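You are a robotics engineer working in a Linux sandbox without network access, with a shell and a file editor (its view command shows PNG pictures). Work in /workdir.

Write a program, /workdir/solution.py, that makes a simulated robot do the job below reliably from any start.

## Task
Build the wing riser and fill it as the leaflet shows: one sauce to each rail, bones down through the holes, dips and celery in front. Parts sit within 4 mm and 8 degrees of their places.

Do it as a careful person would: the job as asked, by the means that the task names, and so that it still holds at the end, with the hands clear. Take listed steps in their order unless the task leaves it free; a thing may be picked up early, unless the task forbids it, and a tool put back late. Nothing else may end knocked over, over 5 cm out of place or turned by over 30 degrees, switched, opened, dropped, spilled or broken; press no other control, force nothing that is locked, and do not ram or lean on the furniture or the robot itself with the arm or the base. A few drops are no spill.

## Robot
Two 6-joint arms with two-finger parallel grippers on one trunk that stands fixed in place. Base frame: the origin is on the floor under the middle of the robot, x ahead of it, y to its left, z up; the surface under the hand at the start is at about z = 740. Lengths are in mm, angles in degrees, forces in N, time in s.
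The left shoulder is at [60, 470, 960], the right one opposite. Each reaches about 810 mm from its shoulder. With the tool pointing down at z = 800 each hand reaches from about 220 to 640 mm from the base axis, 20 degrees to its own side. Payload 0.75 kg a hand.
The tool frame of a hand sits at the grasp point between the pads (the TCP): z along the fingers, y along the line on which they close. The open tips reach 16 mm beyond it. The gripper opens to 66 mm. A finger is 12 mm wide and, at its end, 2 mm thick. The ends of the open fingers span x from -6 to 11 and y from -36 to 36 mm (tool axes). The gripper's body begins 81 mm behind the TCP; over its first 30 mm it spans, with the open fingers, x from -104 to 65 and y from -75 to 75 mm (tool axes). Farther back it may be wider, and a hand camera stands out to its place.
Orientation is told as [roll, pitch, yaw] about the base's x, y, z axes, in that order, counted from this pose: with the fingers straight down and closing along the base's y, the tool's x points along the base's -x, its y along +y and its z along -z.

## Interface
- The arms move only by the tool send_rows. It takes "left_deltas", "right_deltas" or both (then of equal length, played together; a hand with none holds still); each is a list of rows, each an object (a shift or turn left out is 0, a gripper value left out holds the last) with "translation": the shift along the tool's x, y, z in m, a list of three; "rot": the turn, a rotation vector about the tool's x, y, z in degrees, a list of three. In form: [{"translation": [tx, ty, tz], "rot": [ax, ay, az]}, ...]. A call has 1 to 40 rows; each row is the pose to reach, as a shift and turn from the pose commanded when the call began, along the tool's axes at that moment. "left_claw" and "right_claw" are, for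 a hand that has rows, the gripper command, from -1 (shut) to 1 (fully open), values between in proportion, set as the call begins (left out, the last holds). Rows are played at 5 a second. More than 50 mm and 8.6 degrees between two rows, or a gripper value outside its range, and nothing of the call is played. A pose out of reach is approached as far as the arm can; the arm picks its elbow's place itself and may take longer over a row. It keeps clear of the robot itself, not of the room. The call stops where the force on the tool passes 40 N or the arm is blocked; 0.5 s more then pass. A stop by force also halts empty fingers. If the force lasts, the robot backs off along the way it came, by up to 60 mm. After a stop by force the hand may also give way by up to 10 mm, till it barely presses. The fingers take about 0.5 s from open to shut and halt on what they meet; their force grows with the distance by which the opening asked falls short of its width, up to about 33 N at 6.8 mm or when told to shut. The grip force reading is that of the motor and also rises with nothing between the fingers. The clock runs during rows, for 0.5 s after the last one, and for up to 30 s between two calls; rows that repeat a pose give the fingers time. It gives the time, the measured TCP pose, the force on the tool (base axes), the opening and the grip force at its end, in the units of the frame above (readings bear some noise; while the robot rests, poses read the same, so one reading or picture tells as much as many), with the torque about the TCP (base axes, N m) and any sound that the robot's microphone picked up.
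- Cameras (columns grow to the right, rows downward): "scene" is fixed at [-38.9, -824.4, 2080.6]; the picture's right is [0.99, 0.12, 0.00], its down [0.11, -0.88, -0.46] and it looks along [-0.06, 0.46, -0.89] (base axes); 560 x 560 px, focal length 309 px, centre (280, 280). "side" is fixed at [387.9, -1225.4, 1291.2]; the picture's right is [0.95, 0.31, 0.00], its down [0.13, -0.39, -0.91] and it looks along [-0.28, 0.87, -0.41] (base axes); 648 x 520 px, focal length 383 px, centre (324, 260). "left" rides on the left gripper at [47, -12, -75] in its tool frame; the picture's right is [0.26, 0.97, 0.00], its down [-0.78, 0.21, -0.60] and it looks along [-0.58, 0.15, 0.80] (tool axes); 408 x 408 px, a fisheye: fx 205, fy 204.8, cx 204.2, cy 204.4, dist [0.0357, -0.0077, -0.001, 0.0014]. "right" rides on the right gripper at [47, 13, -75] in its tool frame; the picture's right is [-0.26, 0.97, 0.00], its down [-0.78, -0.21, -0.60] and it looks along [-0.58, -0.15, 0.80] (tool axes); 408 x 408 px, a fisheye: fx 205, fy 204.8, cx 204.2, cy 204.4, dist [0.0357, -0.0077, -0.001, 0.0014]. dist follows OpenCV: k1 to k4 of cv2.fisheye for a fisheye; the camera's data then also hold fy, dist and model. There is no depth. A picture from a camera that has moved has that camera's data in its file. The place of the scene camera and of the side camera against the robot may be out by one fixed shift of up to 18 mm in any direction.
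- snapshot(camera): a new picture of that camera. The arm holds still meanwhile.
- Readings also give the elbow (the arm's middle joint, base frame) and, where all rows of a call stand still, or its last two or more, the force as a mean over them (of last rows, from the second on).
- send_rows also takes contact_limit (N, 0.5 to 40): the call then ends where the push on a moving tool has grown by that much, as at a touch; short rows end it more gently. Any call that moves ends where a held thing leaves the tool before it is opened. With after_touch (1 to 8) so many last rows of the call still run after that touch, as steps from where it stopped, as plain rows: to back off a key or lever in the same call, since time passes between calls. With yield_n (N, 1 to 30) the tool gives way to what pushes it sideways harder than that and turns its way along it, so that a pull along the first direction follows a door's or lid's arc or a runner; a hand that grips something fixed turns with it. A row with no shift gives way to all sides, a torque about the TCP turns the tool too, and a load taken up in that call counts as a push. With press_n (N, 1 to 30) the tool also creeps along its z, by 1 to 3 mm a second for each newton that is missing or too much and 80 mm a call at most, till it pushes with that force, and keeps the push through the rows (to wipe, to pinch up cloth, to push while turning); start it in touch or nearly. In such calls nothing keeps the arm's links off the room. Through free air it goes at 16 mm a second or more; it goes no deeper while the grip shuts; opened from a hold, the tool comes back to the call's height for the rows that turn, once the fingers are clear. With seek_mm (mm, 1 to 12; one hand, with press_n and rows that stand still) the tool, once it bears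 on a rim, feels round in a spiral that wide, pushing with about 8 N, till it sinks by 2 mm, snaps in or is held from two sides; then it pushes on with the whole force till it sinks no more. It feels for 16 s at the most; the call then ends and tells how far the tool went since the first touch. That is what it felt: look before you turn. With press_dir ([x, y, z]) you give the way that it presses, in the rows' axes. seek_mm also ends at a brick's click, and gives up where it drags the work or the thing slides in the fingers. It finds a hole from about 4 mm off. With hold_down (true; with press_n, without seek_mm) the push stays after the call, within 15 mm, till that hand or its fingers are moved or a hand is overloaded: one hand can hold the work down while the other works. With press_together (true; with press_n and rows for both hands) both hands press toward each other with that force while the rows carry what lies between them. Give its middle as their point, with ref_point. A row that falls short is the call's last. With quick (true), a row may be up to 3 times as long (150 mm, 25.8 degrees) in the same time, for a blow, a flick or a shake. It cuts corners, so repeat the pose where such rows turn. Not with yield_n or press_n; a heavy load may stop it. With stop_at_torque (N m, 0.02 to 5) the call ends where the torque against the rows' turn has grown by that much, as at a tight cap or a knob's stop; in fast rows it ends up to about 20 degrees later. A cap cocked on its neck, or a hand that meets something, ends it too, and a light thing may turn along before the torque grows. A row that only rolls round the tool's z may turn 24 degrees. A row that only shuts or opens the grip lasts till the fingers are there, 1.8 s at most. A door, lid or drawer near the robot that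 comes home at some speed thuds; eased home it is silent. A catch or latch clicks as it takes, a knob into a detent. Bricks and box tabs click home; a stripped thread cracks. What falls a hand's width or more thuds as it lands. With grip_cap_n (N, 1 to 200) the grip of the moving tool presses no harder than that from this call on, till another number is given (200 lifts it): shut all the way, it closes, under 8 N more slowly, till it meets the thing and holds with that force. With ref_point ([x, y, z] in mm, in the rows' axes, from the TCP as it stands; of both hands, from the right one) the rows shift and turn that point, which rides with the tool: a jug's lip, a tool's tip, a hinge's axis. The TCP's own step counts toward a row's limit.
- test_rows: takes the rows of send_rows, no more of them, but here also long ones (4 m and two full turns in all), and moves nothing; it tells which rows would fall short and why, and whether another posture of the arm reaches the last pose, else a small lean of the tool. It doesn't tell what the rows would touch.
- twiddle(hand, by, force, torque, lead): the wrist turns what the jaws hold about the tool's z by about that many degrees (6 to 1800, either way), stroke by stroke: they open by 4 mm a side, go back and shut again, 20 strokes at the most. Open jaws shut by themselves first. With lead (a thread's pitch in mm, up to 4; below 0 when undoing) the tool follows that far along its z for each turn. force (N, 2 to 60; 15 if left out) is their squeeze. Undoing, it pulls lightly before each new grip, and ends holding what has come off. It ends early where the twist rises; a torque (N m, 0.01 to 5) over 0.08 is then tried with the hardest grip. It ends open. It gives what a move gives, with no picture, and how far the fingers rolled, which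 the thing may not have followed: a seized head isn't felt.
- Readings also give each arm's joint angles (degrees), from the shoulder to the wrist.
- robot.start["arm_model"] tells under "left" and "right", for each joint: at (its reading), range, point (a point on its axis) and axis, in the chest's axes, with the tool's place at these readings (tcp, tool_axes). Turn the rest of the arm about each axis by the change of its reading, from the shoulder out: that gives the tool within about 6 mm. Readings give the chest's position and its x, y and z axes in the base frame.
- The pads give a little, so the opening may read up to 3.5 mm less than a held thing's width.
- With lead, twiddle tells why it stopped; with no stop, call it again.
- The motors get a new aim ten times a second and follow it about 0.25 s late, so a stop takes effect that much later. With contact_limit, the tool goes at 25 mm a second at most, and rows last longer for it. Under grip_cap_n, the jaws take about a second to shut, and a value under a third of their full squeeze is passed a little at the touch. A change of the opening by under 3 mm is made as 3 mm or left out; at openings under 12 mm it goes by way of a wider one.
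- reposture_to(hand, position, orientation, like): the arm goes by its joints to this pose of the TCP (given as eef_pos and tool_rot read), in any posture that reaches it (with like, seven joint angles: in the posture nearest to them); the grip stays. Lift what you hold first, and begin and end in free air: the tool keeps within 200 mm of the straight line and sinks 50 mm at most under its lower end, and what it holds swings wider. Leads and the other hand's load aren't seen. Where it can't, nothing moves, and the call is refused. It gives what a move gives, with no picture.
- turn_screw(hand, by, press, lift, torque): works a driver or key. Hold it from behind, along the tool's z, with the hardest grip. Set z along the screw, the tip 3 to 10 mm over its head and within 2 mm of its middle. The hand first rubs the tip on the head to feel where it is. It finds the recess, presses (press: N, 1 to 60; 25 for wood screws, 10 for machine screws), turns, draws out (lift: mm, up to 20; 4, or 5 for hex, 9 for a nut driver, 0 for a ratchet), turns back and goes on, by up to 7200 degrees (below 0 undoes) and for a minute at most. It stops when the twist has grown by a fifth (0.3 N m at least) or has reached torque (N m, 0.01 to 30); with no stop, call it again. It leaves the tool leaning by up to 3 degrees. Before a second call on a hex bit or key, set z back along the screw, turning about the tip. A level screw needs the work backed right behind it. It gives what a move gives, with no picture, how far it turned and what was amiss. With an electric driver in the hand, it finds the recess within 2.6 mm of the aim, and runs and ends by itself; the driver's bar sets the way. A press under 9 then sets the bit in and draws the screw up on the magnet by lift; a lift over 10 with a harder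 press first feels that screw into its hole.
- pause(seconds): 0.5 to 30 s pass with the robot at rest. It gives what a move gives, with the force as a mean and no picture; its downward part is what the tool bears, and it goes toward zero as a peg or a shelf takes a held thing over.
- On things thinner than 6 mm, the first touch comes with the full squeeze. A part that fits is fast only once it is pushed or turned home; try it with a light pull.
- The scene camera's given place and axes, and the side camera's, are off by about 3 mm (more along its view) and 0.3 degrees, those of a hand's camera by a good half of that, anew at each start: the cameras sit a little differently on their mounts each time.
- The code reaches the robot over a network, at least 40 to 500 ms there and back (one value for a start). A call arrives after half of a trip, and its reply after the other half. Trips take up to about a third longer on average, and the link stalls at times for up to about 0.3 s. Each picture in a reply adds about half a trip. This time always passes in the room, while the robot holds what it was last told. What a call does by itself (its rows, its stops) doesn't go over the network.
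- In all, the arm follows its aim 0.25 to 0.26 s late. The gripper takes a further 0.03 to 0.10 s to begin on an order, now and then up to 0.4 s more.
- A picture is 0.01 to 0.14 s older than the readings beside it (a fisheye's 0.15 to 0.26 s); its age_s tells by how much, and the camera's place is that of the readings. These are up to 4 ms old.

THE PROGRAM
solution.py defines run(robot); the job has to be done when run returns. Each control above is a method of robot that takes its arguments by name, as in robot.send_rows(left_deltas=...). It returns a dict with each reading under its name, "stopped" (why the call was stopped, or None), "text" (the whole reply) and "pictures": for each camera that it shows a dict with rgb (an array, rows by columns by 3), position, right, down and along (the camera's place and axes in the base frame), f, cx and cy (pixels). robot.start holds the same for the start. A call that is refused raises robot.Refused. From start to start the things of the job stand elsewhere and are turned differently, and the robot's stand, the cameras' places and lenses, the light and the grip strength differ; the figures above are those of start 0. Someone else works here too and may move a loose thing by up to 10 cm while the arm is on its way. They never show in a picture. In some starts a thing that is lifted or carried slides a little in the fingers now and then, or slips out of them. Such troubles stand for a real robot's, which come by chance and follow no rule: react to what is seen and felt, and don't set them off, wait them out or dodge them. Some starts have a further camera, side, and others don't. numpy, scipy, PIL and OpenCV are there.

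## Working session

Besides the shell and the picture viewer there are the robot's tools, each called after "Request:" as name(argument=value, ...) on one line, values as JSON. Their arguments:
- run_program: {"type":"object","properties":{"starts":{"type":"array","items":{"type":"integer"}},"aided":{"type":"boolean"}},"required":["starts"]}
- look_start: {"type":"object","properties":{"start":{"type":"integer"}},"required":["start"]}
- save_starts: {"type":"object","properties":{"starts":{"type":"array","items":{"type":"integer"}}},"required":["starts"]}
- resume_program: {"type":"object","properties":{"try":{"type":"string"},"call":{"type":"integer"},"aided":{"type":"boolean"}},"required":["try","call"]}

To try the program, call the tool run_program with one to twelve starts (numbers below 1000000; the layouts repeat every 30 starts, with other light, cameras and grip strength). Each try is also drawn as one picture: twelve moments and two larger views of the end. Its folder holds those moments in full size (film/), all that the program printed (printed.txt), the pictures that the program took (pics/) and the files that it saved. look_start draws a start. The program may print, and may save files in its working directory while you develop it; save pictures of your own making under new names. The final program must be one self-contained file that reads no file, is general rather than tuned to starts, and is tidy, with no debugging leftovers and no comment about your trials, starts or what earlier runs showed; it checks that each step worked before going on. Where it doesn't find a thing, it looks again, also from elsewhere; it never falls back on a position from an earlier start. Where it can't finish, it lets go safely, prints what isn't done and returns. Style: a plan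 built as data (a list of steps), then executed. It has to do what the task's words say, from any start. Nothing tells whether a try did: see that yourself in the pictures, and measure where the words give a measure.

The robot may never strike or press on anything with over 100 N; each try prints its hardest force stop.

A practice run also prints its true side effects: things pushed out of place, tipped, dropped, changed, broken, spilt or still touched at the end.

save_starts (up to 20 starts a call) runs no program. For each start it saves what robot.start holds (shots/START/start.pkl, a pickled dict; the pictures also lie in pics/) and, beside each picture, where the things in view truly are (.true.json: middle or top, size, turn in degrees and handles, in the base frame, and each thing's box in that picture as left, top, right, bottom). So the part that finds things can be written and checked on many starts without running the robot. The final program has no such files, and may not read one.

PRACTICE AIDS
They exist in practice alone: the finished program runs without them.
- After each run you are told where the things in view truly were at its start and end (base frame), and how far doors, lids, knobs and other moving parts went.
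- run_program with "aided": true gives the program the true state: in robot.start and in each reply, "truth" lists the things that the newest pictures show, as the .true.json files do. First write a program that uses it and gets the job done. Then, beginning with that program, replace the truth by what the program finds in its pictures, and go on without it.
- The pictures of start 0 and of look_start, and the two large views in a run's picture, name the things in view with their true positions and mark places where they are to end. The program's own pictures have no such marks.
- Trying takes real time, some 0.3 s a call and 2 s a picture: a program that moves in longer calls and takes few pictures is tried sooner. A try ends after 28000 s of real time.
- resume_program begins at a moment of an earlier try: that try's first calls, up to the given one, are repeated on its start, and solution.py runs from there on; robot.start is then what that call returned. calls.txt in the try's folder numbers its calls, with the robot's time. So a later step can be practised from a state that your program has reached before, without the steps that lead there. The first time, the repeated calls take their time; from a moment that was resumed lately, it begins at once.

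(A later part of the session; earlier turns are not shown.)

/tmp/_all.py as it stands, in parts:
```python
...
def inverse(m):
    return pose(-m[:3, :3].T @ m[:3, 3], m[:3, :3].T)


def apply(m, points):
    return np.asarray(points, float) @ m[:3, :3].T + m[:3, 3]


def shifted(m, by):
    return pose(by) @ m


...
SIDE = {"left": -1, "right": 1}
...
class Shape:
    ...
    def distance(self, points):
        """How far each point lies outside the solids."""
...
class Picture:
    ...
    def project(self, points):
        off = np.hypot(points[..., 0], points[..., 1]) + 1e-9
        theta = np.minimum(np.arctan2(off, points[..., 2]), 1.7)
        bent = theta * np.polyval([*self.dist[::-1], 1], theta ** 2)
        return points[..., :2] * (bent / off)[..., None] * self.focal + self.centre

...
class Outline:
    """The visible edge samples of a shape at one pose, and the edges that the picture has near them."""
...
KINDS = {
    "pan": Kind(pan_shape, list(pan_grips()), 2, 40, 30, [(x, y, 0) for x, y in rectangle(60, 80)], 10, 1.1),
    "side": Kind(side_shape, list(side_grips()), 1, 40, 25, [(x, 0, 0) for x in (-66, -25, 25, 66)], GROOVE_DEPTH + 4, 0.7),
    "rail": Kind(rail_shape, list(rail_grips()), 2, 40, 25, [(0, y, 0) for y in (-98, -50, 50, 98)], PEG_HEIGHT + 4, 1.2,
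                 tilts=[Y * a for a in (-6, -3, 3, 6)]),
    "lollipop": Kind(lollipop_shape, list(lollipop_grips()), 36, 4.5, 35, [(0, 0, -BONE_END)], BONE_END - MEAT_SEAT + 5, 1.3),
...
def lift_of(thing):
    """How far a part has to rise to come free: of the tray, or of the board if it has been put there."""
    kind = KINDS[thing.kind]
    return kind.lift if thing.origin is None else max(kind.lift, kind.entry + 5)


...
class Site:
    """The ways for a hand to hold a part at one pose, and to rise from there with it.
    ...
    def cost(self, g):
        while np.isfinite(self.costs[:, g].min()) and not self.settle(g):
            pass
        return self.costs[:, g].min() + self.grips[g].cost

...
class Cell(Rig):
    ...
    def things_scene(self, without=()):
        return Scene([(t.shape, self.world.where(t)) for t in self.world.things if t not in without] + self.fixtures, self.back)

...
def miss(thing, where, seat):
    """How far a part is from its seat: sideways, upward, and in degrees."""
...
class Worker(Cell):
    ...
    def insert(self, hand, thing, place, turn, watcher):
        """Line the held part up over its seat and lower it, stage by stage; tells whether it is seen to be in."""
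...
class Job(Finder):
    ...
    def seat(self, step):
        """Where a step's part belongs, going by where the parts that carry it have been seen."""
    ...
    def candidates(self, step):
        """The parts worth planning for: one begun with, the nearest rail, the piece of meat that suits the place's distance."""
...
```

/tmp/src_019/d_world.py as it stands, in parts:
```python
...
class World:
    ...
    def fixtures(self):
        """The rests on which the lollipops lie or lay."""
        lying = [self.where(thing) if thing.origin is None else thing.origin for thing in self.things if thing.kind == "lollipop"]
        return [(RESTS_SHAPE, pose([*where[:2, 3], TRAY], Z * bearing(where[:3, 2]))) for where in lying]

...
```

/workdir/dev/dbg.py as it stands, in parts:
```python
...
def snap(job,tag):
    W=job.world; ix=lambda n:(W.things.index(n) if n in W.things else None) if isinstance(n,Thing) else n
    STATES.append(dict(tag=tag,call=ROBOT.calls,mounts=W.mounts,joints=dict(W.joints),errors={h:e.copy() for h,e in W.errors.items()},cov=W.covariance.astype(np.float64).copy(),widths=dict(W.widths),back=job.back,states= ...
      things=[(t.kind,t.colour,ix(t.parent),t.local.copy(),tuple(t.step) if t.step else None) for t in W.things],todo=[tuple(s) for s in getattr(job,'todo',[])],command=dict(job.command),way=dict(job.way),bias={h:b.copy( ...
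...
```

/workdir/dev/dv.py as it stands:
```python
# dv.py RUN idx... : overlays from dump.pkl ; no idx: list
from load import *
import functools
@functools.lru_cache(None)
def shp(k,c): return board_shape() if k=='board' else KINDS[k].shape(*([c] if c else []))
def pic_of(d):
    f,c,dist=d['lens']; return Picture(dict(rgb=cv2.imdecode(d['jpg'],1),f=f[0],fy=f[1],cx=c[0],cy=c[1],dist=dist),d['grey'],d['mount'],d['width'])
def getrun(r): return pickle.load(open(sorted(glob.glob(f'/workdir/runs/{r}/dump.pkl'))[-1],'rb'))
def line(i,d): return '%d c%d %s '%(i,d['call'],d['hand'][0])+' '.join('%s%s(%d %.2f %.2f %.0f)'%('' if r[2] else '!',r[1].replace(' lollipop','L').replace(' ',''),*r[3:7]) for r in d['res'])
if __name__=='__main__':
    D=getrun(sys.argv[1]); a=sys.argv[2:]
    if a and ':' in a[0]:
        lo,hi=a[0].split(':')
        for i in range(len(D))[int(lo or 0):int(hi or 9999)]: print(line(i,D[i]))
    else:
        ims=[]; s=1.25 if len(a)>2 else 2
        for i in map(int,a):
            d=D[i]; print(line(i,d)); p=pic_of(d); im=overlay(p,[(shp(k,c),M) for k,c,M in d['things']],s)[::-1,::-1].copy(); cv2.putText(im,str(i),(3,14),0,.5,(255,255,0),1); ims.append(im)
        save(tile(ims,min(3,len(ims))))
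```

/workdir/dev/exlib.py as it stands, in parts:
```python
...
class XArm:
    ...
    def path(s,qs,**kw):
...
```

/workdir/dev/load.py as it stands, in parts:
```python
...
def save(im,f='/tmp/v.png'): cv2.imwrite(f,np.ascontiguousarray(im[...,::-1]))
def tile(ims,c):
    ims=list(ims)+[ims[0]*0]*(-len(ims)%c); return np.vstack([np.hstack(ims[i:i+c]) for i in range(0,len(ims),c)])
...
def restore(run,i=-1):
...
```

```bash
cd /workdir/runs; for f in 01[2-9]_*/log.txt 020*/log.txt 021_start64/log.txt 021_start83/log.txt 021_start61/log.txt; do grep -H -B1 -A1 -E "not where it was|left the tool" $f | grep -v "STOP\|^--" | sed 's/\/log.txt[:-] */ /; s/the left arm was stopped: stopped in row//; s/; the commanded.*//' | cut -c1-140; done | head -70; ls -d 0* | cut -c1-3 | uniq -c | tr '\n' ' '
```

```text
016_start30 c356 p113 t418 draw rail from [636.8 314.1 752.3]
016_start30 #15 c371 p117 t438 TROUBLE the rail is not where it was
016_start30 c385 p121 t450 searched, missing []
016_start30 c387 p121 t454 draw rail from [638.5 313.9 752.8]
016_start30 #17 c401 p125 t471 TROUBLE the rail is not where it was
016_start30 c415 p129 t483 searched, missing []
016_start30 c482 p148 t571 down off [ 0.1 -1.1  0.6] rot [ 0.4 -0.2 -0.2] w31.8 F[-5. -6.  4.]
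016_start30 #22 c485 p149 t575 TROUBLE the yellow lollipop is not where it was
016_start30 c499 p153 t592 searched, missing []
016_start30 c731 p225 t866 down off [0.3 1.9 1.2] rot [-0.6 -0.2 -0.1] w33.0 F[-4. -2.  1.]
016_start30 #41 c734 p226 t869 TROUBLE the yellow lollipop is not where it was
016_start30 c750 p230 t892 searched, missing []
019_start30 c390 p160 t462 DOWN w off [ 0.6 -0.5  0.9] rot [-0.1 -0.   0.1] w35.0 F[-7. -3.  3.]
019_start30 #14 c390 p160 t462 TROUBLE the side is not where it was
019_start30 #15 c417 p168 t496 cpu58 STEP 5 rail None
019_start34 c163 p62 t223 pick l cost 4.3 lean 48 at [ 5.5  0.  65.6]
019_start34 #5 c168 p63 t232 TROUBLE the side is not where it was
019_start34 c185 p67 t254 searched, missing ['rail']
019_start34 #7 c214 p75 t290 over cost 3.3 at [59.2  0.  84.6]
019_start34 #8 c218 p75 t303 TROUBLE  23 (left hand): the held thing left the tool
019_start34 #9 c219 p76 t303 cpu37 STEP 2 side None
019_start34 #10 c219 p76 t303 over cost 3.3 at [59.2  0.  84.6]
019_start34 #11 c222 p77 t306 TROUBLE the side is not where it was
019_start34 c236 p81 t323 searched, missing ['side']
019_start34 c303 p100 t406 pick l cost 3.3 lean 46 at [ 5.5  0.  65.6]
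019_start34 #13 c307 p101 t414 TROUBLE the side is not where it was
019_start34 c323 p105 t433 searched, missing ['side']
019_start34 c339 p109 t457 pick l cost 3.2 lean 60 at [ 4.8  0.  64.6]
019_start34 #15 c353 p112 t476 TROUBLE the side is not where it was
019_start34 c369 p116 t494 searched, missing []
019_start34 c371 p116 t497 pick l cost 3.2 lean 60 at [ 4.8  0.  64.6]
019_start34 #17 c376 p117 t506 TROUBLE the side is not where it was
019_start34 c392 p121 t525 searched, missing []
019_start42 c268 p106 t316 pick l cost 1.9 lean 30 at [  2.  -29.   20.4]
019_start42 #10 c281 p109 t332 TROUBLE the rail is not where it was
019_start42 c295 p113 t344 searched, missing []
019_start42 c297 p113 t347 pick l cost 1.9 lean 30 at [  2.  -29.   20.4]
019_start42 #12 c311 p116 t362 TROUBLE the rail is not where it was
019_start42 c325 p120 t374 searched, missing []
019_start42 c327 p120 t377 pick l cost 1.9 lean 30 at [  2.  -29.   20.4]
019_start42 #14 c339 p123 t389 TROUBLE the rail is not where it was
019_start42 c353 p127 t401 searched, missing []
019_start42 c373 p130 t423 pick l cost 1.9 lean 30 at [  2.  -29.   20.4]
019_start42 #18 c377 p131 t426 TROUBLE the rail is not where it was
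019_start42 c391 p135 t438 searched, missing []
019_start48 c412 p176 t547 DOWN w off [ 0.4 -0.7  2.8] rot [ 0.5  0.2 -0. ] w34.8 F[-7. -1.  5.]
019_start48 #14 c412 p176 t547 TROUBLE the side is not where it was
019_start48 #15 c430 p181 t572 cpu60 STEP 5 rail None
019_start48 #25 c646 p279 t852 over cost 2.1 at [3.  0.  5.2]
019_start48 #26 c654 p281 t866 TROUBLE the brown lollipop is not where it was
019_start48 c671 p285 t889 searched, missing ['brown lollipop']
019_start48 c858 p345 t1112 DOWN w off [-1.7  1.1  0.5] rot [-0.1 -0.2  0.4] w32.8 F[-0. -1.  3.]
019_start48 #29 c865 p347 t1124 TROUBLE the brown lollipop is not where it was
019_start48 c880 p351 t1143 searched, missing ['brown lollipop', 'brown lollipop']
019_start48 #34 c1122 p422 t1422 put r cost 0.2 tilt 0
019_start48 #35 c1125 p422 t1427 TROUBLE the right arm was stopped: stopped in row 12 (right hand): the held thing left the tool
019_start48 c1140 p427 t1441 searched, missing ['brown lollipop']
019_start48 c1260 p463 t1565 searched, missing ['brown lollipop']
019_start48 #38 c1263 p464 t1568 TROUBLE the brown lollipop is not where it was
019_start48 c1277 p468 t1585 searched, missing ['brown lollipop', 'brown lollipop']
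021_start64 c963 p392 t1474 pick r cost 0.7 lean 35 at [-0.4 -2.3 27.3]
021_start64 #43 c968 p393 t1487 TROUBLE the pale cup is not where it was
021_start64 #44 c982 p397 t1505 searched 0s [('pale cup', [0.0, -0.0, -0.0, 464.0, -360.0, 741.0])] missing []
021_start64 c1345 p532 t2093 over w off [ 0.5 -0.6 54.5] rot [0.2 0.1 0.7] w33.0 F[-5.  5.  4.]
021_start64 #61 c1347 p532 t2097 TROUBLE  5 (left hand): the held thing left the tool
021_start64 c1359 p534 t2119 caught up celery
021_start61 c296 p115 t349 took w34.7 f32.5 local [-0.  -0.1 -0.  -1.4  0.   2.7]
021_start61 #12 c298 p115 t352 TROUBLE  4 (left hand): the held thing left the tool
021_start61 #13 c314 p119 t368 searched 0s [('rail', [-0.0, 9.0, -1.0, 581.0, 274.0, 751.0])] missing []
021_start61 c371 p138 t449 pick r cost 1.1 lean 40 at [  0.  -19.7  11.5]
      2 013       1 014       6 015       4 016       2 017       1 018       4 019       6 020      12 021 
```

```bash
cd /workdir/runs; sed -n '/STEP 12 /,$p' 021_start64/log.txt | grep -v "over w off\|hold seen\|over off" | cut -c1-165 | head -100; tail -1 021_start64/log.txt | cut -c1-100
```

```text
#31 c741 p300 t1123 cpu78 STEP 12 lollipop red
  c741 p300 t1123 pick r cost 2.4 lean 37 at [ -8.5   1.5 -42. ]
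    c752 p303 t1144 took w8.0 f4.3 local [-0.  -0.3 -0.  -1.8  0.   0.2]
  #32 c754 p304 t1146 over cost 2.2 at [3.5 0.  4.9]
    c769 p308 t1176 took w32.8 f5.9 local [-0.   0.1  0.  -1.6 -0.  -1.1]
    c769 p308 t1176 let go at w7.9
  #33 c775 p310 t1186 put l cost 0.0 tilt 0
    c788 p316 t1207 DOWN w off [ 0.3  0.2 39.7] rot [ 0.5 -0.3  0.3] w32.9 F[-2. -0.  1.]
    c791 p318 t1210 DOWN w off [ 0.5  0.9 26. ] rot [0.5 0.6 0.5] w32.9 F[ 1. -0.  2.]
    c794 p320 t1213 DOWN w off [ 2.   1.6 12.6] rot [0.1 0.7 0.5] w32.9 F[ 1. -1.  1.]
    c797 p322 t1216 DOWN w off [2.  1.4 1.1] rot [ 0.1 -3.1  0.5] w32.9 F[-0. -1.  3.]
    c803 p324 t1227 free off [-0.6 -1.8 -0.1] rot [-7.  -5.9  0. ] w46.9 F[ 4. -4. -0.]
  #34 c803 p324 t1227 TROUBLE the red lollipop doesn't sit in its place
#35 c803 p324 t1227 cpu84 STEP 12 lollipop red
  c803 p324 t1227 pick l cost 0.0 lean 41 at [ 4.4 -0.8  4. ]
    c814 p327 t1245 took w32.4 f4.5 local [-0.  -0.1 -0.  -0.3  0.  -1.5]
  #36 c816 p328 t1247 put l cost 0.0 tilt 0
    c822 p330 t1255 caught up rail
    c822 p330 t1255 caught up rail
    c828 p334 t1263 DOWN w off [ 0.7  0.9 38.8] rot [ 0.3 -0.1  0.2] w32.5 F[ 0. -1.  1.]
    c831 p336 t1266 caught up rail
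    c831 p336 t1266 DOWN w off [ 0.4  2.  26.1] rot [0.3 0.4 0.2] w32.5 F[ 1. -1.  2.]
    c834 p338 t1269 DOWN w off [ 1.3  3.2 10.3] rot [0.2 0.2 0.2] w32.5 F[-2.  1.  1.]
    c837 p340 t1272 DOWN w off [2.3 2.2 0.4] rot [-0.   0.6  0.4] w32.4 F[-1.  0.  3.]
    c840 p341 t1277 caught up red lollipop
    c840 p341 t1277 caught up rail
    c843 p342 t1283 free off [-1.2 -0.6  0.5] rot [-1.2 -3.2 -1. ] w46.4 F[ 6. -3. -1.]
#37 c843 p342 t1283 cpu89 STEP 13 lollipop red
  c843 p342 t1283 pick r cost 2.5 lean 37 at [ -8.7   0.  -42. ]
    c857 p345 t1309 took w8.0 f6.1 local [-0.  -0.   0.  -0.6  0.  -0.7]
  #38 c859 p346 t1310 over cost 2.1 at [3.  0.  5.2]
    c874 p350 t1340 took w32.5 f6.0 local [-0.  -0.2  0.   0.5 -0.   0.1]
    c874 p350 t1340 let go at w7.8
  #39 c880 p352 t1350 put l cost 0.0 tilt 0
    c887 p354 t1363 caught up rail
    c896 p360 t1374 caught up rail
    c896 p360 t1374 DOWN w off [ 0.4  0.3 38. ] rot [0.4 0.2 0.2] w33.4 F[0. 0. 1.]
    c899 p362 t1377 caught up rail
    c899 p362 t1377 DOWN w off [ 1.   2.9 21.4] rot [ 0.4 -0.2  0.1] w33.4 F[-2.  2.  1.]
    c902 p364 t1380 caught up rail
    c902 p364 t1380 DOWN w off [ 2.1  2.2 12.2] rot [ 0.3 -0.7  0.2] w33.4 F[ 1. -1.  1.]
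    c905 p366 t1384 DOWN w off [ 1.4  1.5 -0.5] rot [0.5 0.4 0.4] w33.4 F[ 0. -1.  3.]
    c908 p367 t1388 caught up rail
    c911 p368 t1395 free off [ 0.1  0.3 -1.2] rot [ 0.1 -0.1  0.4] w46.3 F[ 4. -4. -0.]
#40 c911 p368 t1395 cpu96 STEP 14 lollipop red
  c911 p368 t1395 pick r cost 0.8 lean 32 at [-4.8 -0.8  3.5]
    c923 p371 t1415 took w32.9 f5.8 local [ 0.  -0.1  0.  -1.1 -0.   0.3]
  #41 c925 p372 t1416 put r cost 0.9 tilt 0
    c948 p384 t1453 DOWN w off [ 0.8 -0.7 38.4] rot [ 0.  -0.1  0. ] w32.9 F[0. 1. 1.]
    c951 p386 t1456 DOWN w off [ 0.6 -0.1 25. ] rot [-0.1  0.  -0. ] w32.9 F[-0. -2.  0.]
    c954 p388 t1459 DOWN w off [-0.6 -0.1 12. ] rot [-0.   0.2  0.1] w32.9 F[ 0. -1.  1.]
    c957 p390 t1462 DOWN w off [ 0.3 -0.4 -0.2] rot [ 0.3 -0.9  0. ] w32.9 F[-3. -6.  3.]
    c963 p392 t1474 free off [-0.6 -0.2 -0.9] rot [ 0.4 -1.6  0.2] w46.9 F[ 0.  2. -2.]
#42 c963 p392 t1474 cpu101 STEP 15 cup pale
  c963 p392 t1474 pick r cost 0.7 lean 35 at [-0.4 -2.3 27.3]
  #43 c968 p393 t1487 TROUBLE the pale cup is not where it was
  #44 c982 p397 t1505 searched 0s [('pale cup', [0.0, -0.0, -0.0, 464.0, -360.0, 741.0])] missing []
#45 c984 p397 t1508 cpu104 STEP 15 cup pale
  c984 p397 t1508 pick r cost 0.7 lean 35 at [-0.4  2.3 27.3]
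    c994 p400 t1524 took w45.5 f8.2 local [-0.   0.3 -0.  -0.4  0.  -3.1]
  #46 c996 p401 t1525 put r cost 0.6 tilt 0
    c1012 p409 t1553 DOWN w off [0.7 1.  1.7] rot [ 0.1 -0.4  0.1] w45.5 F[1. 1. 2.]
    c1018 p411 t1565 free off [0.6 1.2 1.6] rot [ 0.8 -0.6  0.1] w60.5 F[ 3.  6. -2.]
  c1018 p411 t1565 pick l cost 0.2 lean 20 at [ 1.4  0.  27.7]
    c1031 p414 t1586 took w46.1 f8.8 local [-0.  -0.1 -0.   0.3  0.  -1.3]
  #47 c1033 p415 t1588 put l cost 0.1 tilt 0
    c1040 p418 t1600 DOWN off [0.8 0.4 0.1] rot [ 0.3 -0.9  0. ] w46.1 F[-2.  0.  3.]
    c1043 p419 t1604 free off [0.6 0.6 0.1] rot [ 0.4 -0.9  0.2] w61.1 F[ 7. -5. -2.]
#48 c1043 p419 t1604 cpu111 STEP 16 cup red
  c1043 p419 t1604 pick r cost 0.7 lean 35 at [-1.1 -2.  27.3]
    c1055 p422 t1625 took w45.8 f8.9 local [ 0.  -0.2  0.  -0.3  0.  -1.7]
  #49 c1057 p423 t1626 put r cost 0.5 tilt 0
    c1071 p429 t1654 DOWN w off [-0.1  0.6  1.7] rot [0.  0.1 0.2] w45.8 F[-0.  2.  6.]
    c1077 p431 t1666 free off [-0.9 -0.  -0.3] rot [-1.8 -0.4  0.2] w60.8 F[ 3.  7. -2.]
  c1077 p431 t1666 pick l cost 0.1 lean 16 at [-0.5  0.8 27.9]
    c1091 p434 t1689 took w45.4 f10.2 local [-0.   0.2  0.  -1.1  0.  -2.9]
  #50 c1093 p435 t1691 put l cost 1.2 tilt 0
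    c1100 p438 t1703 DOWN off [-0.1 -0.   0. ] rot [ 0.3  0.2 -0.1] w45.4 F[-2.  1.  4.]
    c1103 p439 t1708 free off [-0.6  0.2 -0.1] rot [-0.  -0.1 -0. ] w61.3 F[ 5. -4. -2.]
#51 c1103 p439 t1708 cpu118 STEP 17 cup green
  c1103 p439 t1708 pick r cost 0.7 lean 35 at [ 0.4  2.3 27.3]
    c1115 p442 t1728 took w46.1 f8.4 local [-0.   0.2  0.  -0.3 -0.  -0.9]
  #52 c1117 p443 t1730 put r cost 0.3 tilt 0
    c1130 p449 t1754 DOWN w off [-0.4  0.2  1.7] rot [ 0.  -0.1  0.2] w46.0 F[-3. -6.  4.]
    c1136 p451 t1765 free off [-0.8 -0.5  0.3] rot [ 3.2 -0.3  0. ] w61.0 F[ 3.  5. -2.]
  c1136 p451 t1765 pick l cost 0.0 lean 7 at [ 0.5  0.  28. ]
    c1149 p454 t1788 took w46.2 f8.0 local [-0.  -0.1  0.   0.7 -0.  -0.6]
  #53 c1151 p455 t1789 put l cost 0.1 tilt 0
  TEXT 1154 test_rows right hand would fall short: row 26 (row 26: the arm would meet the robot's body; short by 34.0 mm and 3.0 degrees; no clear posture reaches th
  TEXT 1155 test_rows right hand would fall short: row 29 (row 29: the arm would meet the robot's body; short by 37.0 mm and 4.0 degrees; no clear posture reaches th
    c1169 p463 t1815 DOWN w off [ 0.9  1.  -0.1] rot [-0.2 -0.5  0.3] w46.2 F[-0.  1.  3.]
    c1176 p465 t1829 free off [ 0.6  1.3 -0.2] rot [ 0.4 -0.6  0.5] w61.0 F[ 3. -3. -2.]
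#54 c1176 p465 t1829 cpu128 STEP 18 celery None
  c1176 p465 t1829 pick r cost 6.8 lean 36 at [25.1  0.  16.7]
    c1190 p468 t1854 took w17.2 f7.2 local [-0.  -0.2 -0.  -1.3  0.  -0. ]
  #55 c1192 p469 t1856 over cost 5.2 at [-26.3   0.   15.6]
    c1209 p473 t1888 took w17.2 f6.4 local [ 0.   0.3 -0.   2.3 -0.  -1.3]
    c1209 p473 t1888 let go at w17.2
  #56 c1215 p475 t1898 put l cost 2.1 tilt 12
    c1225 p479 t1914 DOWN off [ 1.5 -0.6  3.5] rot [0.6 1.  0.3] w17.2 F[-4.  1.  2.]
#75 c1367 p536 t2133 cpu163 STEP 18 lollipop red
```

```bash
cd /workdir/runs; sed -n '/^  #56/,$p' 021_start64/log.txt | grep -v "hold seen\|over off\|over w off" | cut -c1-420 | head -32; echo; grep -E "took|STEP|let go" 021_start65/log.txt | sed -n '/STEP 6 /,/STEP 15/p' | cut -c1-60 | awk '/STEP/{printf "\n%s %s:",$7,$9} /took/{printf " %s %s",$5,$6}'; echo; sed -n '/STEP 12 /,/STEP 15/p' 021_start65/log.txt | grep -v "over w off" | cut -c1-120; grep inspected 021_start65/log.txt
```

```text
  #56 c1215 p475 t1898 put l cost 2.1 tilt 12
    c1225 p479 t1914 DOWN off [ 1.5 -0.6  3.5] rot [0.6 1.  0.3] w17.2 F[-4.  1.  2.]
    c1228 p480 t1918 free off [ 1.8  0.4 -5.5] rot [-12.9   2.3   0.2] w28.2 F[ 7. -4. -3.]
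#57 c1228 p480 t1918 cpu135 STEP 19 celery None
  c1228 p480 t1918 pick r cost 4.3 lean 0 at [-25.   0.  19.]
    c1240 p483 t1941 took w17.2 f6.9 local [ 0.  -0.  -0.  -0.2  0.  -0.8]
  #58 c1242 p484 t1942 put r cost 2.6 tilt 18
    c1250 p486 t1958 caught up rail
    c1253 p488 t1962 caught up rail
    c1262 p494 t1973 DOWN w off [-0.7  0.1  1.9] rot [ 0.2 -0.3  0.3] w17.2 F[1. 1. 1.]
    c1268 p496 t1983 free off [-3.2 -0.1 -8.4] rot [10.7  0.5  1.2] w28.2 F[ 2.  7. -1.]
  c1285 p500 t2009 inspected pan v3 0.5 0.8 1; rai v3 0.5 0.4 0; rai v3 0.7 0.7 1; rai v3 0.2 0.9 1; sid v3 0.5 1.2 1; sid v2 0.6 -0.2 0; cup v3 0.2 0.2 1; cup v3 1.7 0.0 1; lol v3 3.0 -0.3 7; lol v3 0.9 -0.2 1; lol v3 1.7 -0.1 1; lol v3 0.2 0.3 3; lol v3 1.2 0.0 2; lol v3 0.2 -0.5 0; lol v3 0.4 -0.1 0; lol v3 1.0 -0.3 2; cel v2 3.2 -1.0 6; cup v3 0.8 -0.7 1
#59 c1285 p500 t2009 cpu145 STEP 18 lollipop red
  c1285 p500 t2009 pick l cost 0.0 lean 52 at [ 4.9 -1.8  3. ]
    c1298 p503 t2029 took w33.0 f3.0 local [-0.  -0.5 -0.  -5.   0.   1.8]
  #60 c1300 p504 t2031 put l cost 0.0 tilt 0
    c1333 p524 t2078 DOWN w off [-0.   0.4 39.4] rot [-0.1 -1.2 -0.8] w32.9 F[-6.  2.  2.]
    c1336 p526 t2081 DOWN w off [ 3.5  0.8 32.2] rot [4.2 0.4 2.1] w32.9 F[ 1. -0.  2.]
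  STOP 1346 stopped in row 5 (left hand): the held thing left the tool; the commanded pose is now the measured one
  STOP 1347 stopped (left hand): the held thing left the tool; the commanded pose is now the measured one
  #61 c1347 p532 t2097 TROUBLE the left arm was stopped: stopped in row 5 (left hand): the held thing left the tool; the commanded pose is now the measured one
    c1359 p534 t2119 caught up celery
  #62 c1365 p536 t2126 searched 1s [('red lollipop', [2.0, 81.0, -2.0, 624.0, 148.0, 761.0])] missing []
#63 c1367 p536 t2133 cpu157 STEP 18 lollipop red
  #64 c1367 p536 t2133 TROUBLE no hand can bring the red lollipop to its place
#65 c1367 p536 t2133 cpu158 STEP 18 lollipop red
  #66 c1367 p536 t2133 TROUBLE no hand can bring the red lollipop to its place
#67 c1367 p536 t2133 cpu159 STEP 18 lollipop red
  #68 c1367 p536 t2133 TROUBLE no hand can bring the red lollipop to its place
#69 c1367 p536 t2133 cpu160 STEP 18 lollipop red
  #70 c1367 p536 t2133 TROUBLE no hand can bring the red lollipop to its place
#71 c1367 p536 t2133 cpu161 STEP 18 lollipop red


6 yellow: w33.1 f3.8
7 yellow: w33.1 f6.2
8 yellow: w7.9 f6.2 w32.8 f5.8
9 brown: w33.3 f6.0
10 brown: w33.4 f4.7
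11 brown: w8.2 f4.6 w32.8 f5.6
12 red: w32.2 f4.5
13 red: w32.6 f5.5
14 red: w6.4 f29.7 w29.2 f4.0
15 pale:
#29 c753 p326 t1023 cpu75 STEP 12 lollipop red
  c753 p326 t1023 pick r cost 0.0 lean 12 at [-5.7  0.   1.9]
    c766 p329 t1042 took w32.2 f4.5 local [-0.  -0.6 -0.  -2.8  0.  -3.4]
  #30 c768 p330 t1044 put r cost 0.0 tilt 0
    c786 p338 t1071 DOWN w off [ 0.3  0.5 37.7] rot [-0.1 -0.2  0.2] w32.2 F[0. 1. 1.]
    c789 p340 t1074 DOWN w off [-0.8 -0.2 22.6] rot [-0.1  1.5  0.4] w32.2 F[-1. -1.  1.]
    c792 p342 t1077 DOWN w off [-0.6 -1.4  7.1] rot [-0.4  0.7  0.4] w32.2 F[-3. -4.  2.]
    c795 p344 t1079 DOWN w off [-0.2 -0.3 -0.3] rot [-0.1  0.2  0.1] w32.2 F[-2. -4.  5.]
    c802 p346 t1091 free off [-0.3  0.2 -1.1] rot [-1.  -0.3 -0.1] w46.1 F[ 2.  3. -2.]
#31 c802 p346 t1091 cpu79 STEP 13 lollipop red
  c802 p346 t1091 pick r cost 0.1 lean 38 at [-4.4 -0.8  4. ]
    c813 p349 t1108 took w32.6 f5.5 local [-0.  -0.4  0.   0.1  0.  -0.8]
  #32 c815 p350 t1110 put r cost 0.0 tilt 0
    c831 p358 t1132 DOWN w off [-0.1 -0.4 38.4] rot [ 0.1 -0.6 -0.1] w32.6 F[2. 1. 2.]
    c834 p360 t1135 DOWN w off [-2.   0.1 23.5] rot [-0.3  0.2  0.1] w32.6 F[-2. -1.  1.]
    c837 p362 t1138 DOWN w off [-1.9  1.3 11.6] rot [-0.3  0.3  0.1] w32.6 F[ 1. -0.  2.]
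    c840 p364 t1140 DOWN w off [-0.9  0.7 -0.8] rot [-0.  -0.4  0.3] w32.6 F[-0. -0.  2.]
    c846 p366 t1150 free off [-0.9  0.5 -1.8] rot [-0.3 -1.5  0.6] w46.5 F[ 3.  3. -1.]
#33 c846 p366 t1150 cpu83 STEP 14 lollipop red
  c846 p366 t1150 pick r cost 2.3 lean 41 at [ -8.1   3.  -42. ]
    c857 p369 t1168 took w6.4 f29.7 local [ 0.  -0.4 -0.  -1.7 -0.  -0.3]
  #34 c859 p370 t1170 over cost 2.1 at [ 2.6 -1.5  5.2]
    c877 p374 t1202 took w29.2 f4.0 local [ 0.  -0.1 -0.   0.6 -0.   0.4]
    c877 p374 t1202 let go at w6.1
  #35 c883 p376 t1211 put l cost 0.0 tilt 0
    c897 p382 t1237 DOWN w off [ 0.7 -0.6 38. ] rot [ 0.1 -0.  -0. ] w30.0 F[-0. -0.  1.]
    c900 p384 t1239 DOWN w off [ 0.9 -0.8 26.7] rot [ 0.3  0.3 -0.1] w30.0 F[ 1. -0.  1.]
    c903 p386 t1242 DOWN w off [ 0.5  1.4 11. ] rot [-1.1 -0.6  0.7] w30.0 F[ 1. -0.  2.]
    c906 p388 t1245 DOWN w off [-1.3 -1.9 -0.1] rot [ 0.8 -0.   0.3] w30.0 F[ 1. -1.  2.]
    c913 p390 t1258 free off [ 0.4 -1.3 -0.8] rot [-0.9 -1.   0.4] w47.1 F[ 3. -2. -1.]
#36 c913 p390 t1258 cpu91 STEP 15 cup pale
  c1114 p458 t1559 inspected pan v3 2.1 1.7 3; rai v3 1.5 1.0 1; rai v3 0.8 0.7 1; rai v3 0.8 0.9 1; sid v3 0.8 0.1 0; sid v3 0.5 0.1 0; cup v3 2.3 -0.5 0; cup v3 1.1 -0.4 1; cup v3 2.7 -0.7 2; lol v3 0.9 -0.5 1; lol v3 0.7 -0.6 1; lol v3 1.1 -0.8 4; lol v3 1.4 -0.0 3; lol v3 0.6 0.6 3; lol v3 1.5 0.6 1; lol v3 0.2 -0.8 1; lol v3 1.0 -1.2 3; lol v3 0.3 -0.7 0; cel v3 1.6 -2.6 1; cel v3 0.7 1.2 1
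```

```bash
cd /workdir/runs; sed -n '852,878p' 021_start65/calls.txt | cut -c1-200; grep -h "took w[5-9]\." 0*/log.txt | awk '{print $6}' | tr -d f | sort -n | awk '$1<15 || $1>27' | tr '\n' ' '; cd ../dev; python3 dv.py 021_start65 368 372 373 374 | cut -c1-100
```

```text
852 1162.8 s send_rows
853 1163.0 s snapshot
854 1164.6 s send_rows
855 1164.8 s snapshot
856 1166.9 s send_rows
857 1168.1 s send_rows
858 1169.8 s send_rows
859 1170.0 s snapshot
860 1170.8 s test_rows
861 1176.2 s send_rows
862 1181.5 s send_rows
863 1183.5 s send_rows
864 1183.7 s snapshot
865 1185.2 s send_rows
866 1185.5 s test_rows
867 1190.9 s send_rows
868 1192.0 s send_rows
869 1192.2 s snapshot
870 1193.8 s send_rows
871 1195.3 s send_rows
872 1195.5 s snapshot
873 1197.0 s send_rows
874 1197.3 s snapshot
875 1198.6 s send_rows
876 1200.9 s send_rows
877 1202.1 s send_rows
878 1203.4 s send_rows
2.6 4.3 4.3 4.6 4.9 5.3 5.6 5.9 6.0 6.1 6.1 6.2 6.4 6.8 7.1 27.3 27.7 29.7 30.6 31.1 31.1 31.3 31.4 31.7 32.4 32.5 32.6 32.6 32.7 32.8 32.8 32.9 32.9 33.0 33.0 33.0 33.0 33.0 33.1 33.1 33.1 33.2 33.3 33.3 33.4 33.5 33.5 33.5 33.6 368 c855 r !board(0 0.00 0.00 0) redL(74 0.96 0.99 2) !side(0 0.00 0.00 0) !pan(0 0.00 0.00 0) celer
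372 c872 l !rail(11 0.64 0.55 0) redL(64 0.88 0.84 4) !side(0 0.00 0.00 0) !redL(10 1.00 1.00 3) !br
373 c874 l !side(0 0.00 0.00 0) redL(74 0.78 0.69 3) !redL(0 0.00 0.00 0) !brownL(0 0.00 0.00 0) !ye
374 c880 l !side(0 0.00 0.00 0) redL(60 0.98 0.90 2) !redL(0 0.00 0.00 0) !brownL(0 0.00 0.00 0) !ye
```

View /tmp/v.png

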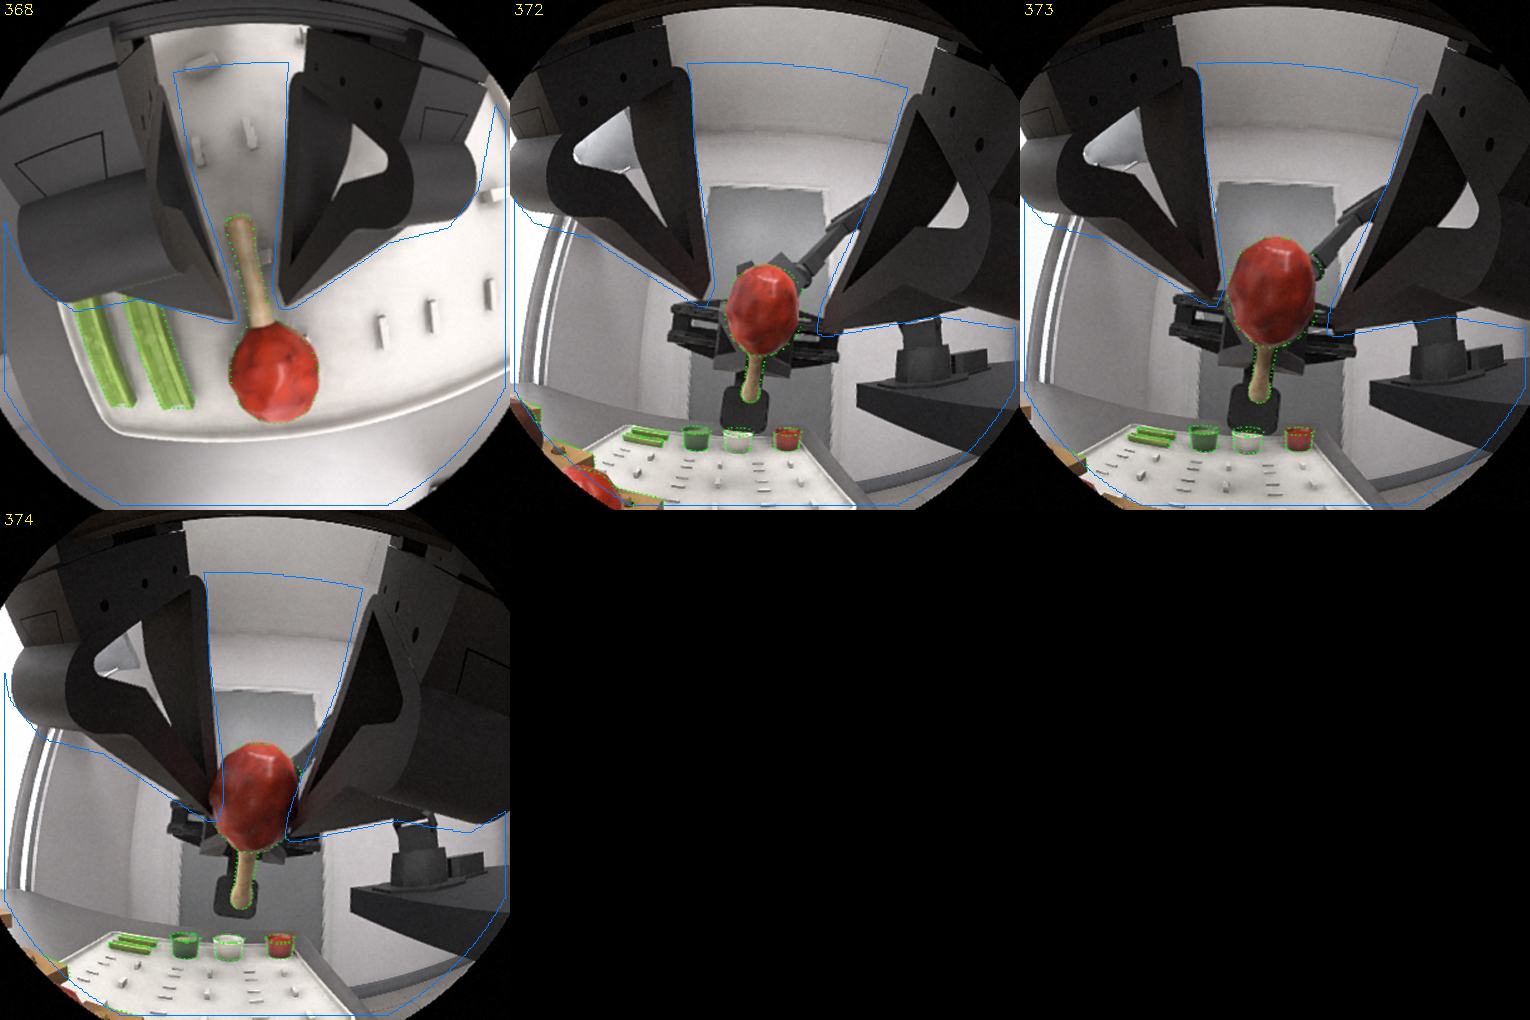

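```bash
cd /workdir/dev; cat /tmp/lr.py; cat > /tmp/why.py <<'E'
import sys; sys.path.insert(0,'/workdir/dev')
from load import *
job=restore(sys.argv[1],int(sys.argv[2])); W=job.world; step=job.todo[0]; seat=job.seat(step)
for t in job.candidates(step):
    P=W.where(t); print(t,t.parent,P[:3,3],'z',P[:3,2],'x',P[:3,0],'seat',seat[:3,3],'miss',np.round(miss(t,P,seat),1))
    kind=KINDS[t.kind]; scene=job.things_scene([t])
    for name,where,rise,tilts in (('src',P,lift_of(t),()),('dst',shifted(seat,Z*kind.drop),kind.entry-kind.drop,kind.tilts)):
        for h in SIDE:
            s=Site(W,h,t,where,rise,scene,tilts); r=np.isfinite(s.costs.min(0)).sum(); c=np.array([s.cost(g) for g in range(len(s.grips))])
            print(' ',name,h,'reach',r,'clear',np.isfinite(c).sum(),'best %.1f'%c.min())
    near=sorted((float(o.shape.distance(apply(inverse(W.where(o))@P,t.shape.cloud)).min()),str(o)) for o in W.things if o is not t)[:4]
    print('  near',[(round(a,1),b) for a,b in near],[round(float(s.distance(apply(inverse(at)@P,t.shape.cloud)).min()),1) for s,at in job.fixtures[:2]])
E
python3 /tmp/why.py 021_start64 63; tail -40 ../runs/021_start61/log.txt | sed -n '/STEP 18/,$p' | grep -v "over w off\|over off" | head -20 | cut -c1-140;  sed -n '/STEP 18/,$p' ../runs/021_start83/log.txt | grep -v "over w off\|over off" | head -20 | cut -c1-140
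```

```text
import sys,time; sys.path.insert(0,'/workdir/dev')
from load import *
job=restore(sys.argv[1],int(sys.argv[2])); W=job.world; step=job.todo[0]; seat=job.seat(step)
t=job.candidates(step)[0]; k=KINDS[t.kind]; sc=job.things_scene([t]); print(W.where(t)[:3,3],seat[:3,3],job.back)
def desc(s,g): G=s.grips[g]; return '%.1f:w%d l%d y%d'%(s.cost(g),G.width,np.degrees(np.arctan2(G.pose[1,2],-G.pose[2,2])),apply(G.pose,8*Z)[1])
for h in SIDE:
  for nm,s in (('src',Site(W,h,t,W.where(t),25,sc)),('src bare',Site(W,h,t,W.where(t),25,Scene([]))),('dst',Site(W,h,t,shifted(seat,Z*k.drop),k.entry-k.drop,sc,k.tilts))):
    c=np.array([s.cost(g) for g in range(len(s.grips))]); ok=[g for g in np.argsort(c) if np.isfinite(c[g]) and s.grips[g].width<40]
    print(h,nm,len(ok),[desc(s,g) for g in ok[:12:2]])
red lollipop None [623.81 147.9  761.15] z [ 0.99 -0.05  0.16] x [ 0.16 -0.   -0.99] seat [568.59   4.44 840.81] miss [153.7 -79.7  81.2]
  src left reach 23 clear 9 best 0.2
  src right reach 0 clear 0 best inf
  dst left reach 26 clear 16 best 0.0
  dst right reach 23 clear 0 best inf
  near [(12.5, 'board'), (22.7, 'celery'), (46.5, 'pale cup'), (64.6, 'red cup')] [7.6, 297.2]
#56 c1040 p395 t1297 cpu109 STEP 18 celery None
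  c1040 p395 t1297 pick r cost 3.2 lean 32 at [15.4 -0.  17.2]
    c1053 p398 t1315 took w17.2 f6.5 local [-0.  -0.5 -0.  -1.8  0.  -0.7]
  #57 c1055 p399 t1317 put r cost 1.8 tilt 6
    c1071 p407 t1338 DOWN w off [-0.  -0.4  0.8] rot [ 0.  -0.7  0.2] w17.2 F[-3. -7.  2.]
    c1077 p409 t1348 free off [ 0.5 -0.5 -1.7] rot [5.5 0.2 0.3] w28.5 F[ 3.  7. -1.]
#58 c1077 p409 t1348 cpu115 STEP 19 celery None
  c1077 p409 t1348 pick r cost 1.5 lean 2 at [ 9. -0. 19.]
    c1093 p412 t1369 took w17.6 f3.9 local [-0.  -0.5 -0.  -1.3  0.  -3.2]
  #59 c1095 p413 t1371 put r cost 2.1 tilt 12
    c1114 p423 t1397 DOWN w off [ 0.2 -1.4  1.2] rot [ 0.3 -0.4 -0.1] w17.6 F[1. 1. 1.]
    c1120 p425 t1405 free off [ 0.5  0.2 -4.3] rot [12.8 -2.2  0. ] w27.7 F[ 3.  3. -2.]
    c1123 p426 t1408 caught up pan
  c1137 p429 t1431 inspected pan v3 2.9 -4.4 7; rai v2 1.2 -0.2 1; rai v3 0.1 0.8 0; sid v2 0.2 0.2 1; sid v3 0.4 0.0 1; cup v3 0.5 0.3 1; c
#60 c1137 p429 t1431 cpu122 STEP 19 celery None
  #61 c1137 p429 t1431 TROUBLE no hand can bring the celery to its place
#62 c1137 p429 t1431 cpu136 STEP 19 celery None
  #63 c1137 p429 t1431 TROUBLE no hand can bring the celery to its place
#64 c1137 p429 t1431 cpu149 STEP 19 celery None
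  #65 c1137 p429 t1431 TROUBLE no hand can bring the celery to its place
#46 c1044 p436 t1324 cpu105 STEP 18 celery None
  c1044 p436 t1324 pick r cost 3.2 lean 32 at [-24.4   0.   17.2]
    c1056 p439 t1343 took w17.4 f5.8 local [-0.  -0.1  0.   0.3 -0.  -0.3]
  #47 c1058 p440 t1344 put r cost 1.6 tilt 12
    c1075 p448 t1373 DOWN w off [ 0.8 -0.5  1.1] rot [-0.4  1.1 -0. ] w17.4 F[-1. -5.  2.]
    c1081 p450 t1381 free off [ 0.6 -0.1 -5.1] rot [-22.9   0.1   0.3] w28.5 F[ 2.  4. -1.]
  #48 c1081 p450 t1381 TROUBLE the celery doesn't sit in its place
#49 c1081 p450 t1381 cpu110 STEP 18 celery None
  #50 c1081 p450 t1381 TROUBLE no hand can bring the celery to its place
#51 c1081 p450 t1381 cpu112 STEP 18 celery None
  #52 c1081 p450 t1381 TROUBLE no hand can bring the celery to its place
#53 c1081 p450 t1381 cpu113 STEP 18 celery None
  #54 c1081 p450 t1381 TROUBLE no hand can bring the celery to its place
#55 c1081 p450 t1381 cpu114 STEP 18 celery None
  #56 c1081 p450 t1381 TROUBLE no hand can bring the celery to its place
#57 c1081 p450 t1381 cpu116 STEP 18 celery None
  #58 c1081 p450 t1381 TROUBLE no hand can bring the celery to its place
#59 c1081 p450 t1381 cpu117 STEP 18 celery None
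  #60 c1081 p450 t1381 TROUBLE no hand can bring the celery to its place
#61 c1081 p450 t1381 cpu118 STEP 18 celery None
```

```bash
cd /workdir/dev; cat > /tmp/zoom.py <<'E'
# zoom.py kind RUN:idx[:which] ... crop about the thing of that kind nearest the camera, raw + overlay
import sys; sys.path.insert(0,'/workdir/dev')
from dv import *
kind=sys.argv[1]; ims=[]; cache={}
for a in sys.argv[2:]:
    r,i,*w=a.split(':'); D=cache.setdefault(r,None) or getrun(r); cache[r]=D; d=D[int(i)]; p=pic_of(d)
    c=sorted([(np.linalg.norm(M[:3,3]),n) for n,(k,c,M) in enumerate(d['things']) if k==kind]); n=c[int(w[0]) if w else 0][1]; k,col,M=d['things'][n]
    sh=shp(k,col); px=p.project(apply(M,sh.cloud)); m=(px.min(0)+px.max(0))/2; h=max((px.max(0)-px.min(0)).max()*0.7,25); s=150/h
    A=np.array([[s,0,150-s*m[0]],[0,s,150-s*m[1]]]); im=cv2.warpAffine(p.rgb,A,(300,300),flags=cv2.INTER_CUBIC); o=im.copy()
    B=[(shp(k2,c2),M2) for j,(k2,c2,M2) in enumerate(d['things']) if j!=n]; ol=Outline(p,sh,M,B,np.eye(6)*.01)
    if ol.count>=6:
        for u in ol.pixels: cv2.circle(o,tuple(np.round((A@[*u,1])*16).astype(int).tolist()),20,(255,0,255),-1,cv2.LINE_AA,4)
    im=np.vstack([im[::-1,::-1],o[::-1,::-1]]).copy(); cv2.putText(im,a[-10:],(3,14),0,.5,(0,255,255),1); ims.append(im)
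    print(a,[('%s'%r[2],*np.round(r[3:7],2)) for r in d['res'] if kind in r[1] and r[3]])
save(tile(ims,min(5,len(ims))))
E
python3 /tmp/zoom.py celery 021_start83:446 021_start83:447 021_start83:448 021_start83:449 021_start61:424 | sed 's/np.float64//g'; grep inspected ../runs/021_start61/log.txt; python3 /tmp/why.py 021_start61 60; python3 /tmp/why.py 021_start83 49
```

```text
021_start83:446 [('True', (42.0), (0.88), (0.97), (0.57))]
021_start83:447 [('True', (22.0), (0.95), (0.93), (4.64))]
021_start83:448 [('True', (50.0), (1.0), (1.0), (0.42))]
021_start83:449 [('True', (27.0), (0.96), (1.0), (0.18))]
021_start61:424 [('True', (21.0), (1.0), (1.0), (2.22))]
  c1137 p429 t1431 inspected pan v3 2.9 -4.4 7; rai v2 1.2 -0.2 1; rai v3 0.1 0.8 0; sid v2 0.2 0.2 1; sid v3 0.4 0.0 1; cup v3 0.5 0.3 1; cup v3 1.5 0.1 1; cup v3 1.9 -0.4 2; lol v3 1.1 -0.3 4; lol v3 1.1 -0.0 3; lol v3 1.7 0.1 3; lol v3 1.6 0.5 1; lol v3 1.2 -0.3 2; lol v3 0.9 -0.5 2; lol v3 0.3 0.1 0; lol v3 1.2 0.4 1; lol v3 1.0 0.4 1; cel v3 0.4 0.6 2; rai v3 1.4 0.8 1
celery board [ 435.46 -147.49  758.16] z [ 0.01 -0.22  0.98] x [-1.   -0.03  0.  ] seat [ 435.39 -150.66  755.12] miss [ 3.2  3.  12.6]
  src left reach 0 clear 0 best inf
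  src right reach 336 clear 0 best inf
  dst left reach 0 clear 0 best inf
  dst right reach 392 clear 360 best 0.3
  near [(-2.1, 'board'), (15.8, 'side'), (20.1, 'green cup'), (27.3, 'pan')] [271.6, 52.3]
celery board [437.89  79.13 755.41] z [-0.    0.19  0.98] x [1.   0.01 0.  ] seat [437.29  78.24 755.04] miss [ 1.1  0.4 10.9]
  src left reach 364 clear 0 best inf
  src right reach 0 clear 0 best inf
  dst left reach 392 clear 386 best 0.3
  dst right reach 350 clear 158 best 1.2
  near [(-4.5, 'board'), (16.6, 'side'), (22.3, 'pale cup'), (32.3, 'pan')] [41.3, 285.1]
```

View /tmp/v.png

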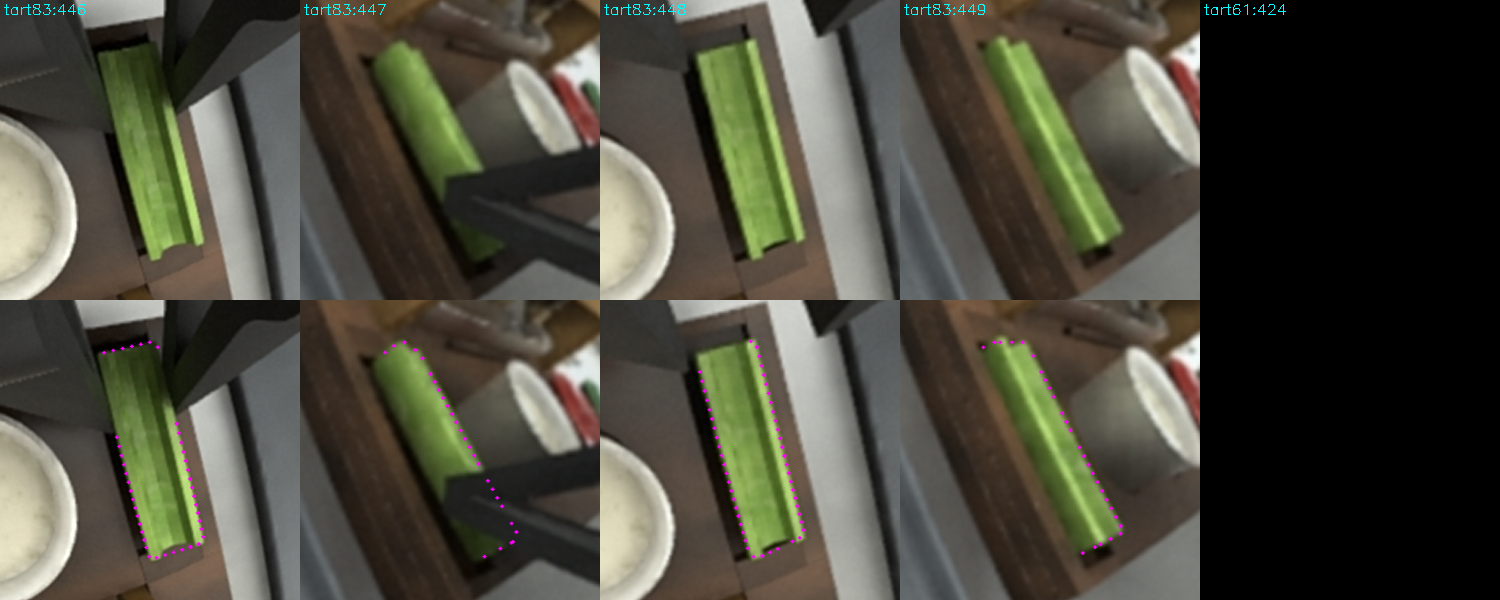

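```bash
cd /workdir/dev; python3 dv.py 021_start61 423:429 | grep -o "^[0-9]* c[0-9]* [lr]\|!\?celery([^)]*)" | tr '\n' ' '; python3 /tmp/zoom.py celery 021_start61:423 021_start61:425:1 021_start61:426:1 021_start61:427 021_start61:428 >/dev/null
```

```text
423 c1117 r celery(52 0.96 0.99 2) 424 c1118 l celery(21 1.00 1.00 2) 425 c1123 l celery(17 1.00 1.00 3) !celery(0 0.00 0.00 0) 426 c1126 l celery(19 1.00 1.00 1) celery(49 1.00 1.00 0) 427 c1132 r celery(37 1.00 1.00 1) celery(23 0.96 1.00 2) 428 c1135 r celery(39 1.00 1.00 8) celery(30 0.80 0.99 7) 
```

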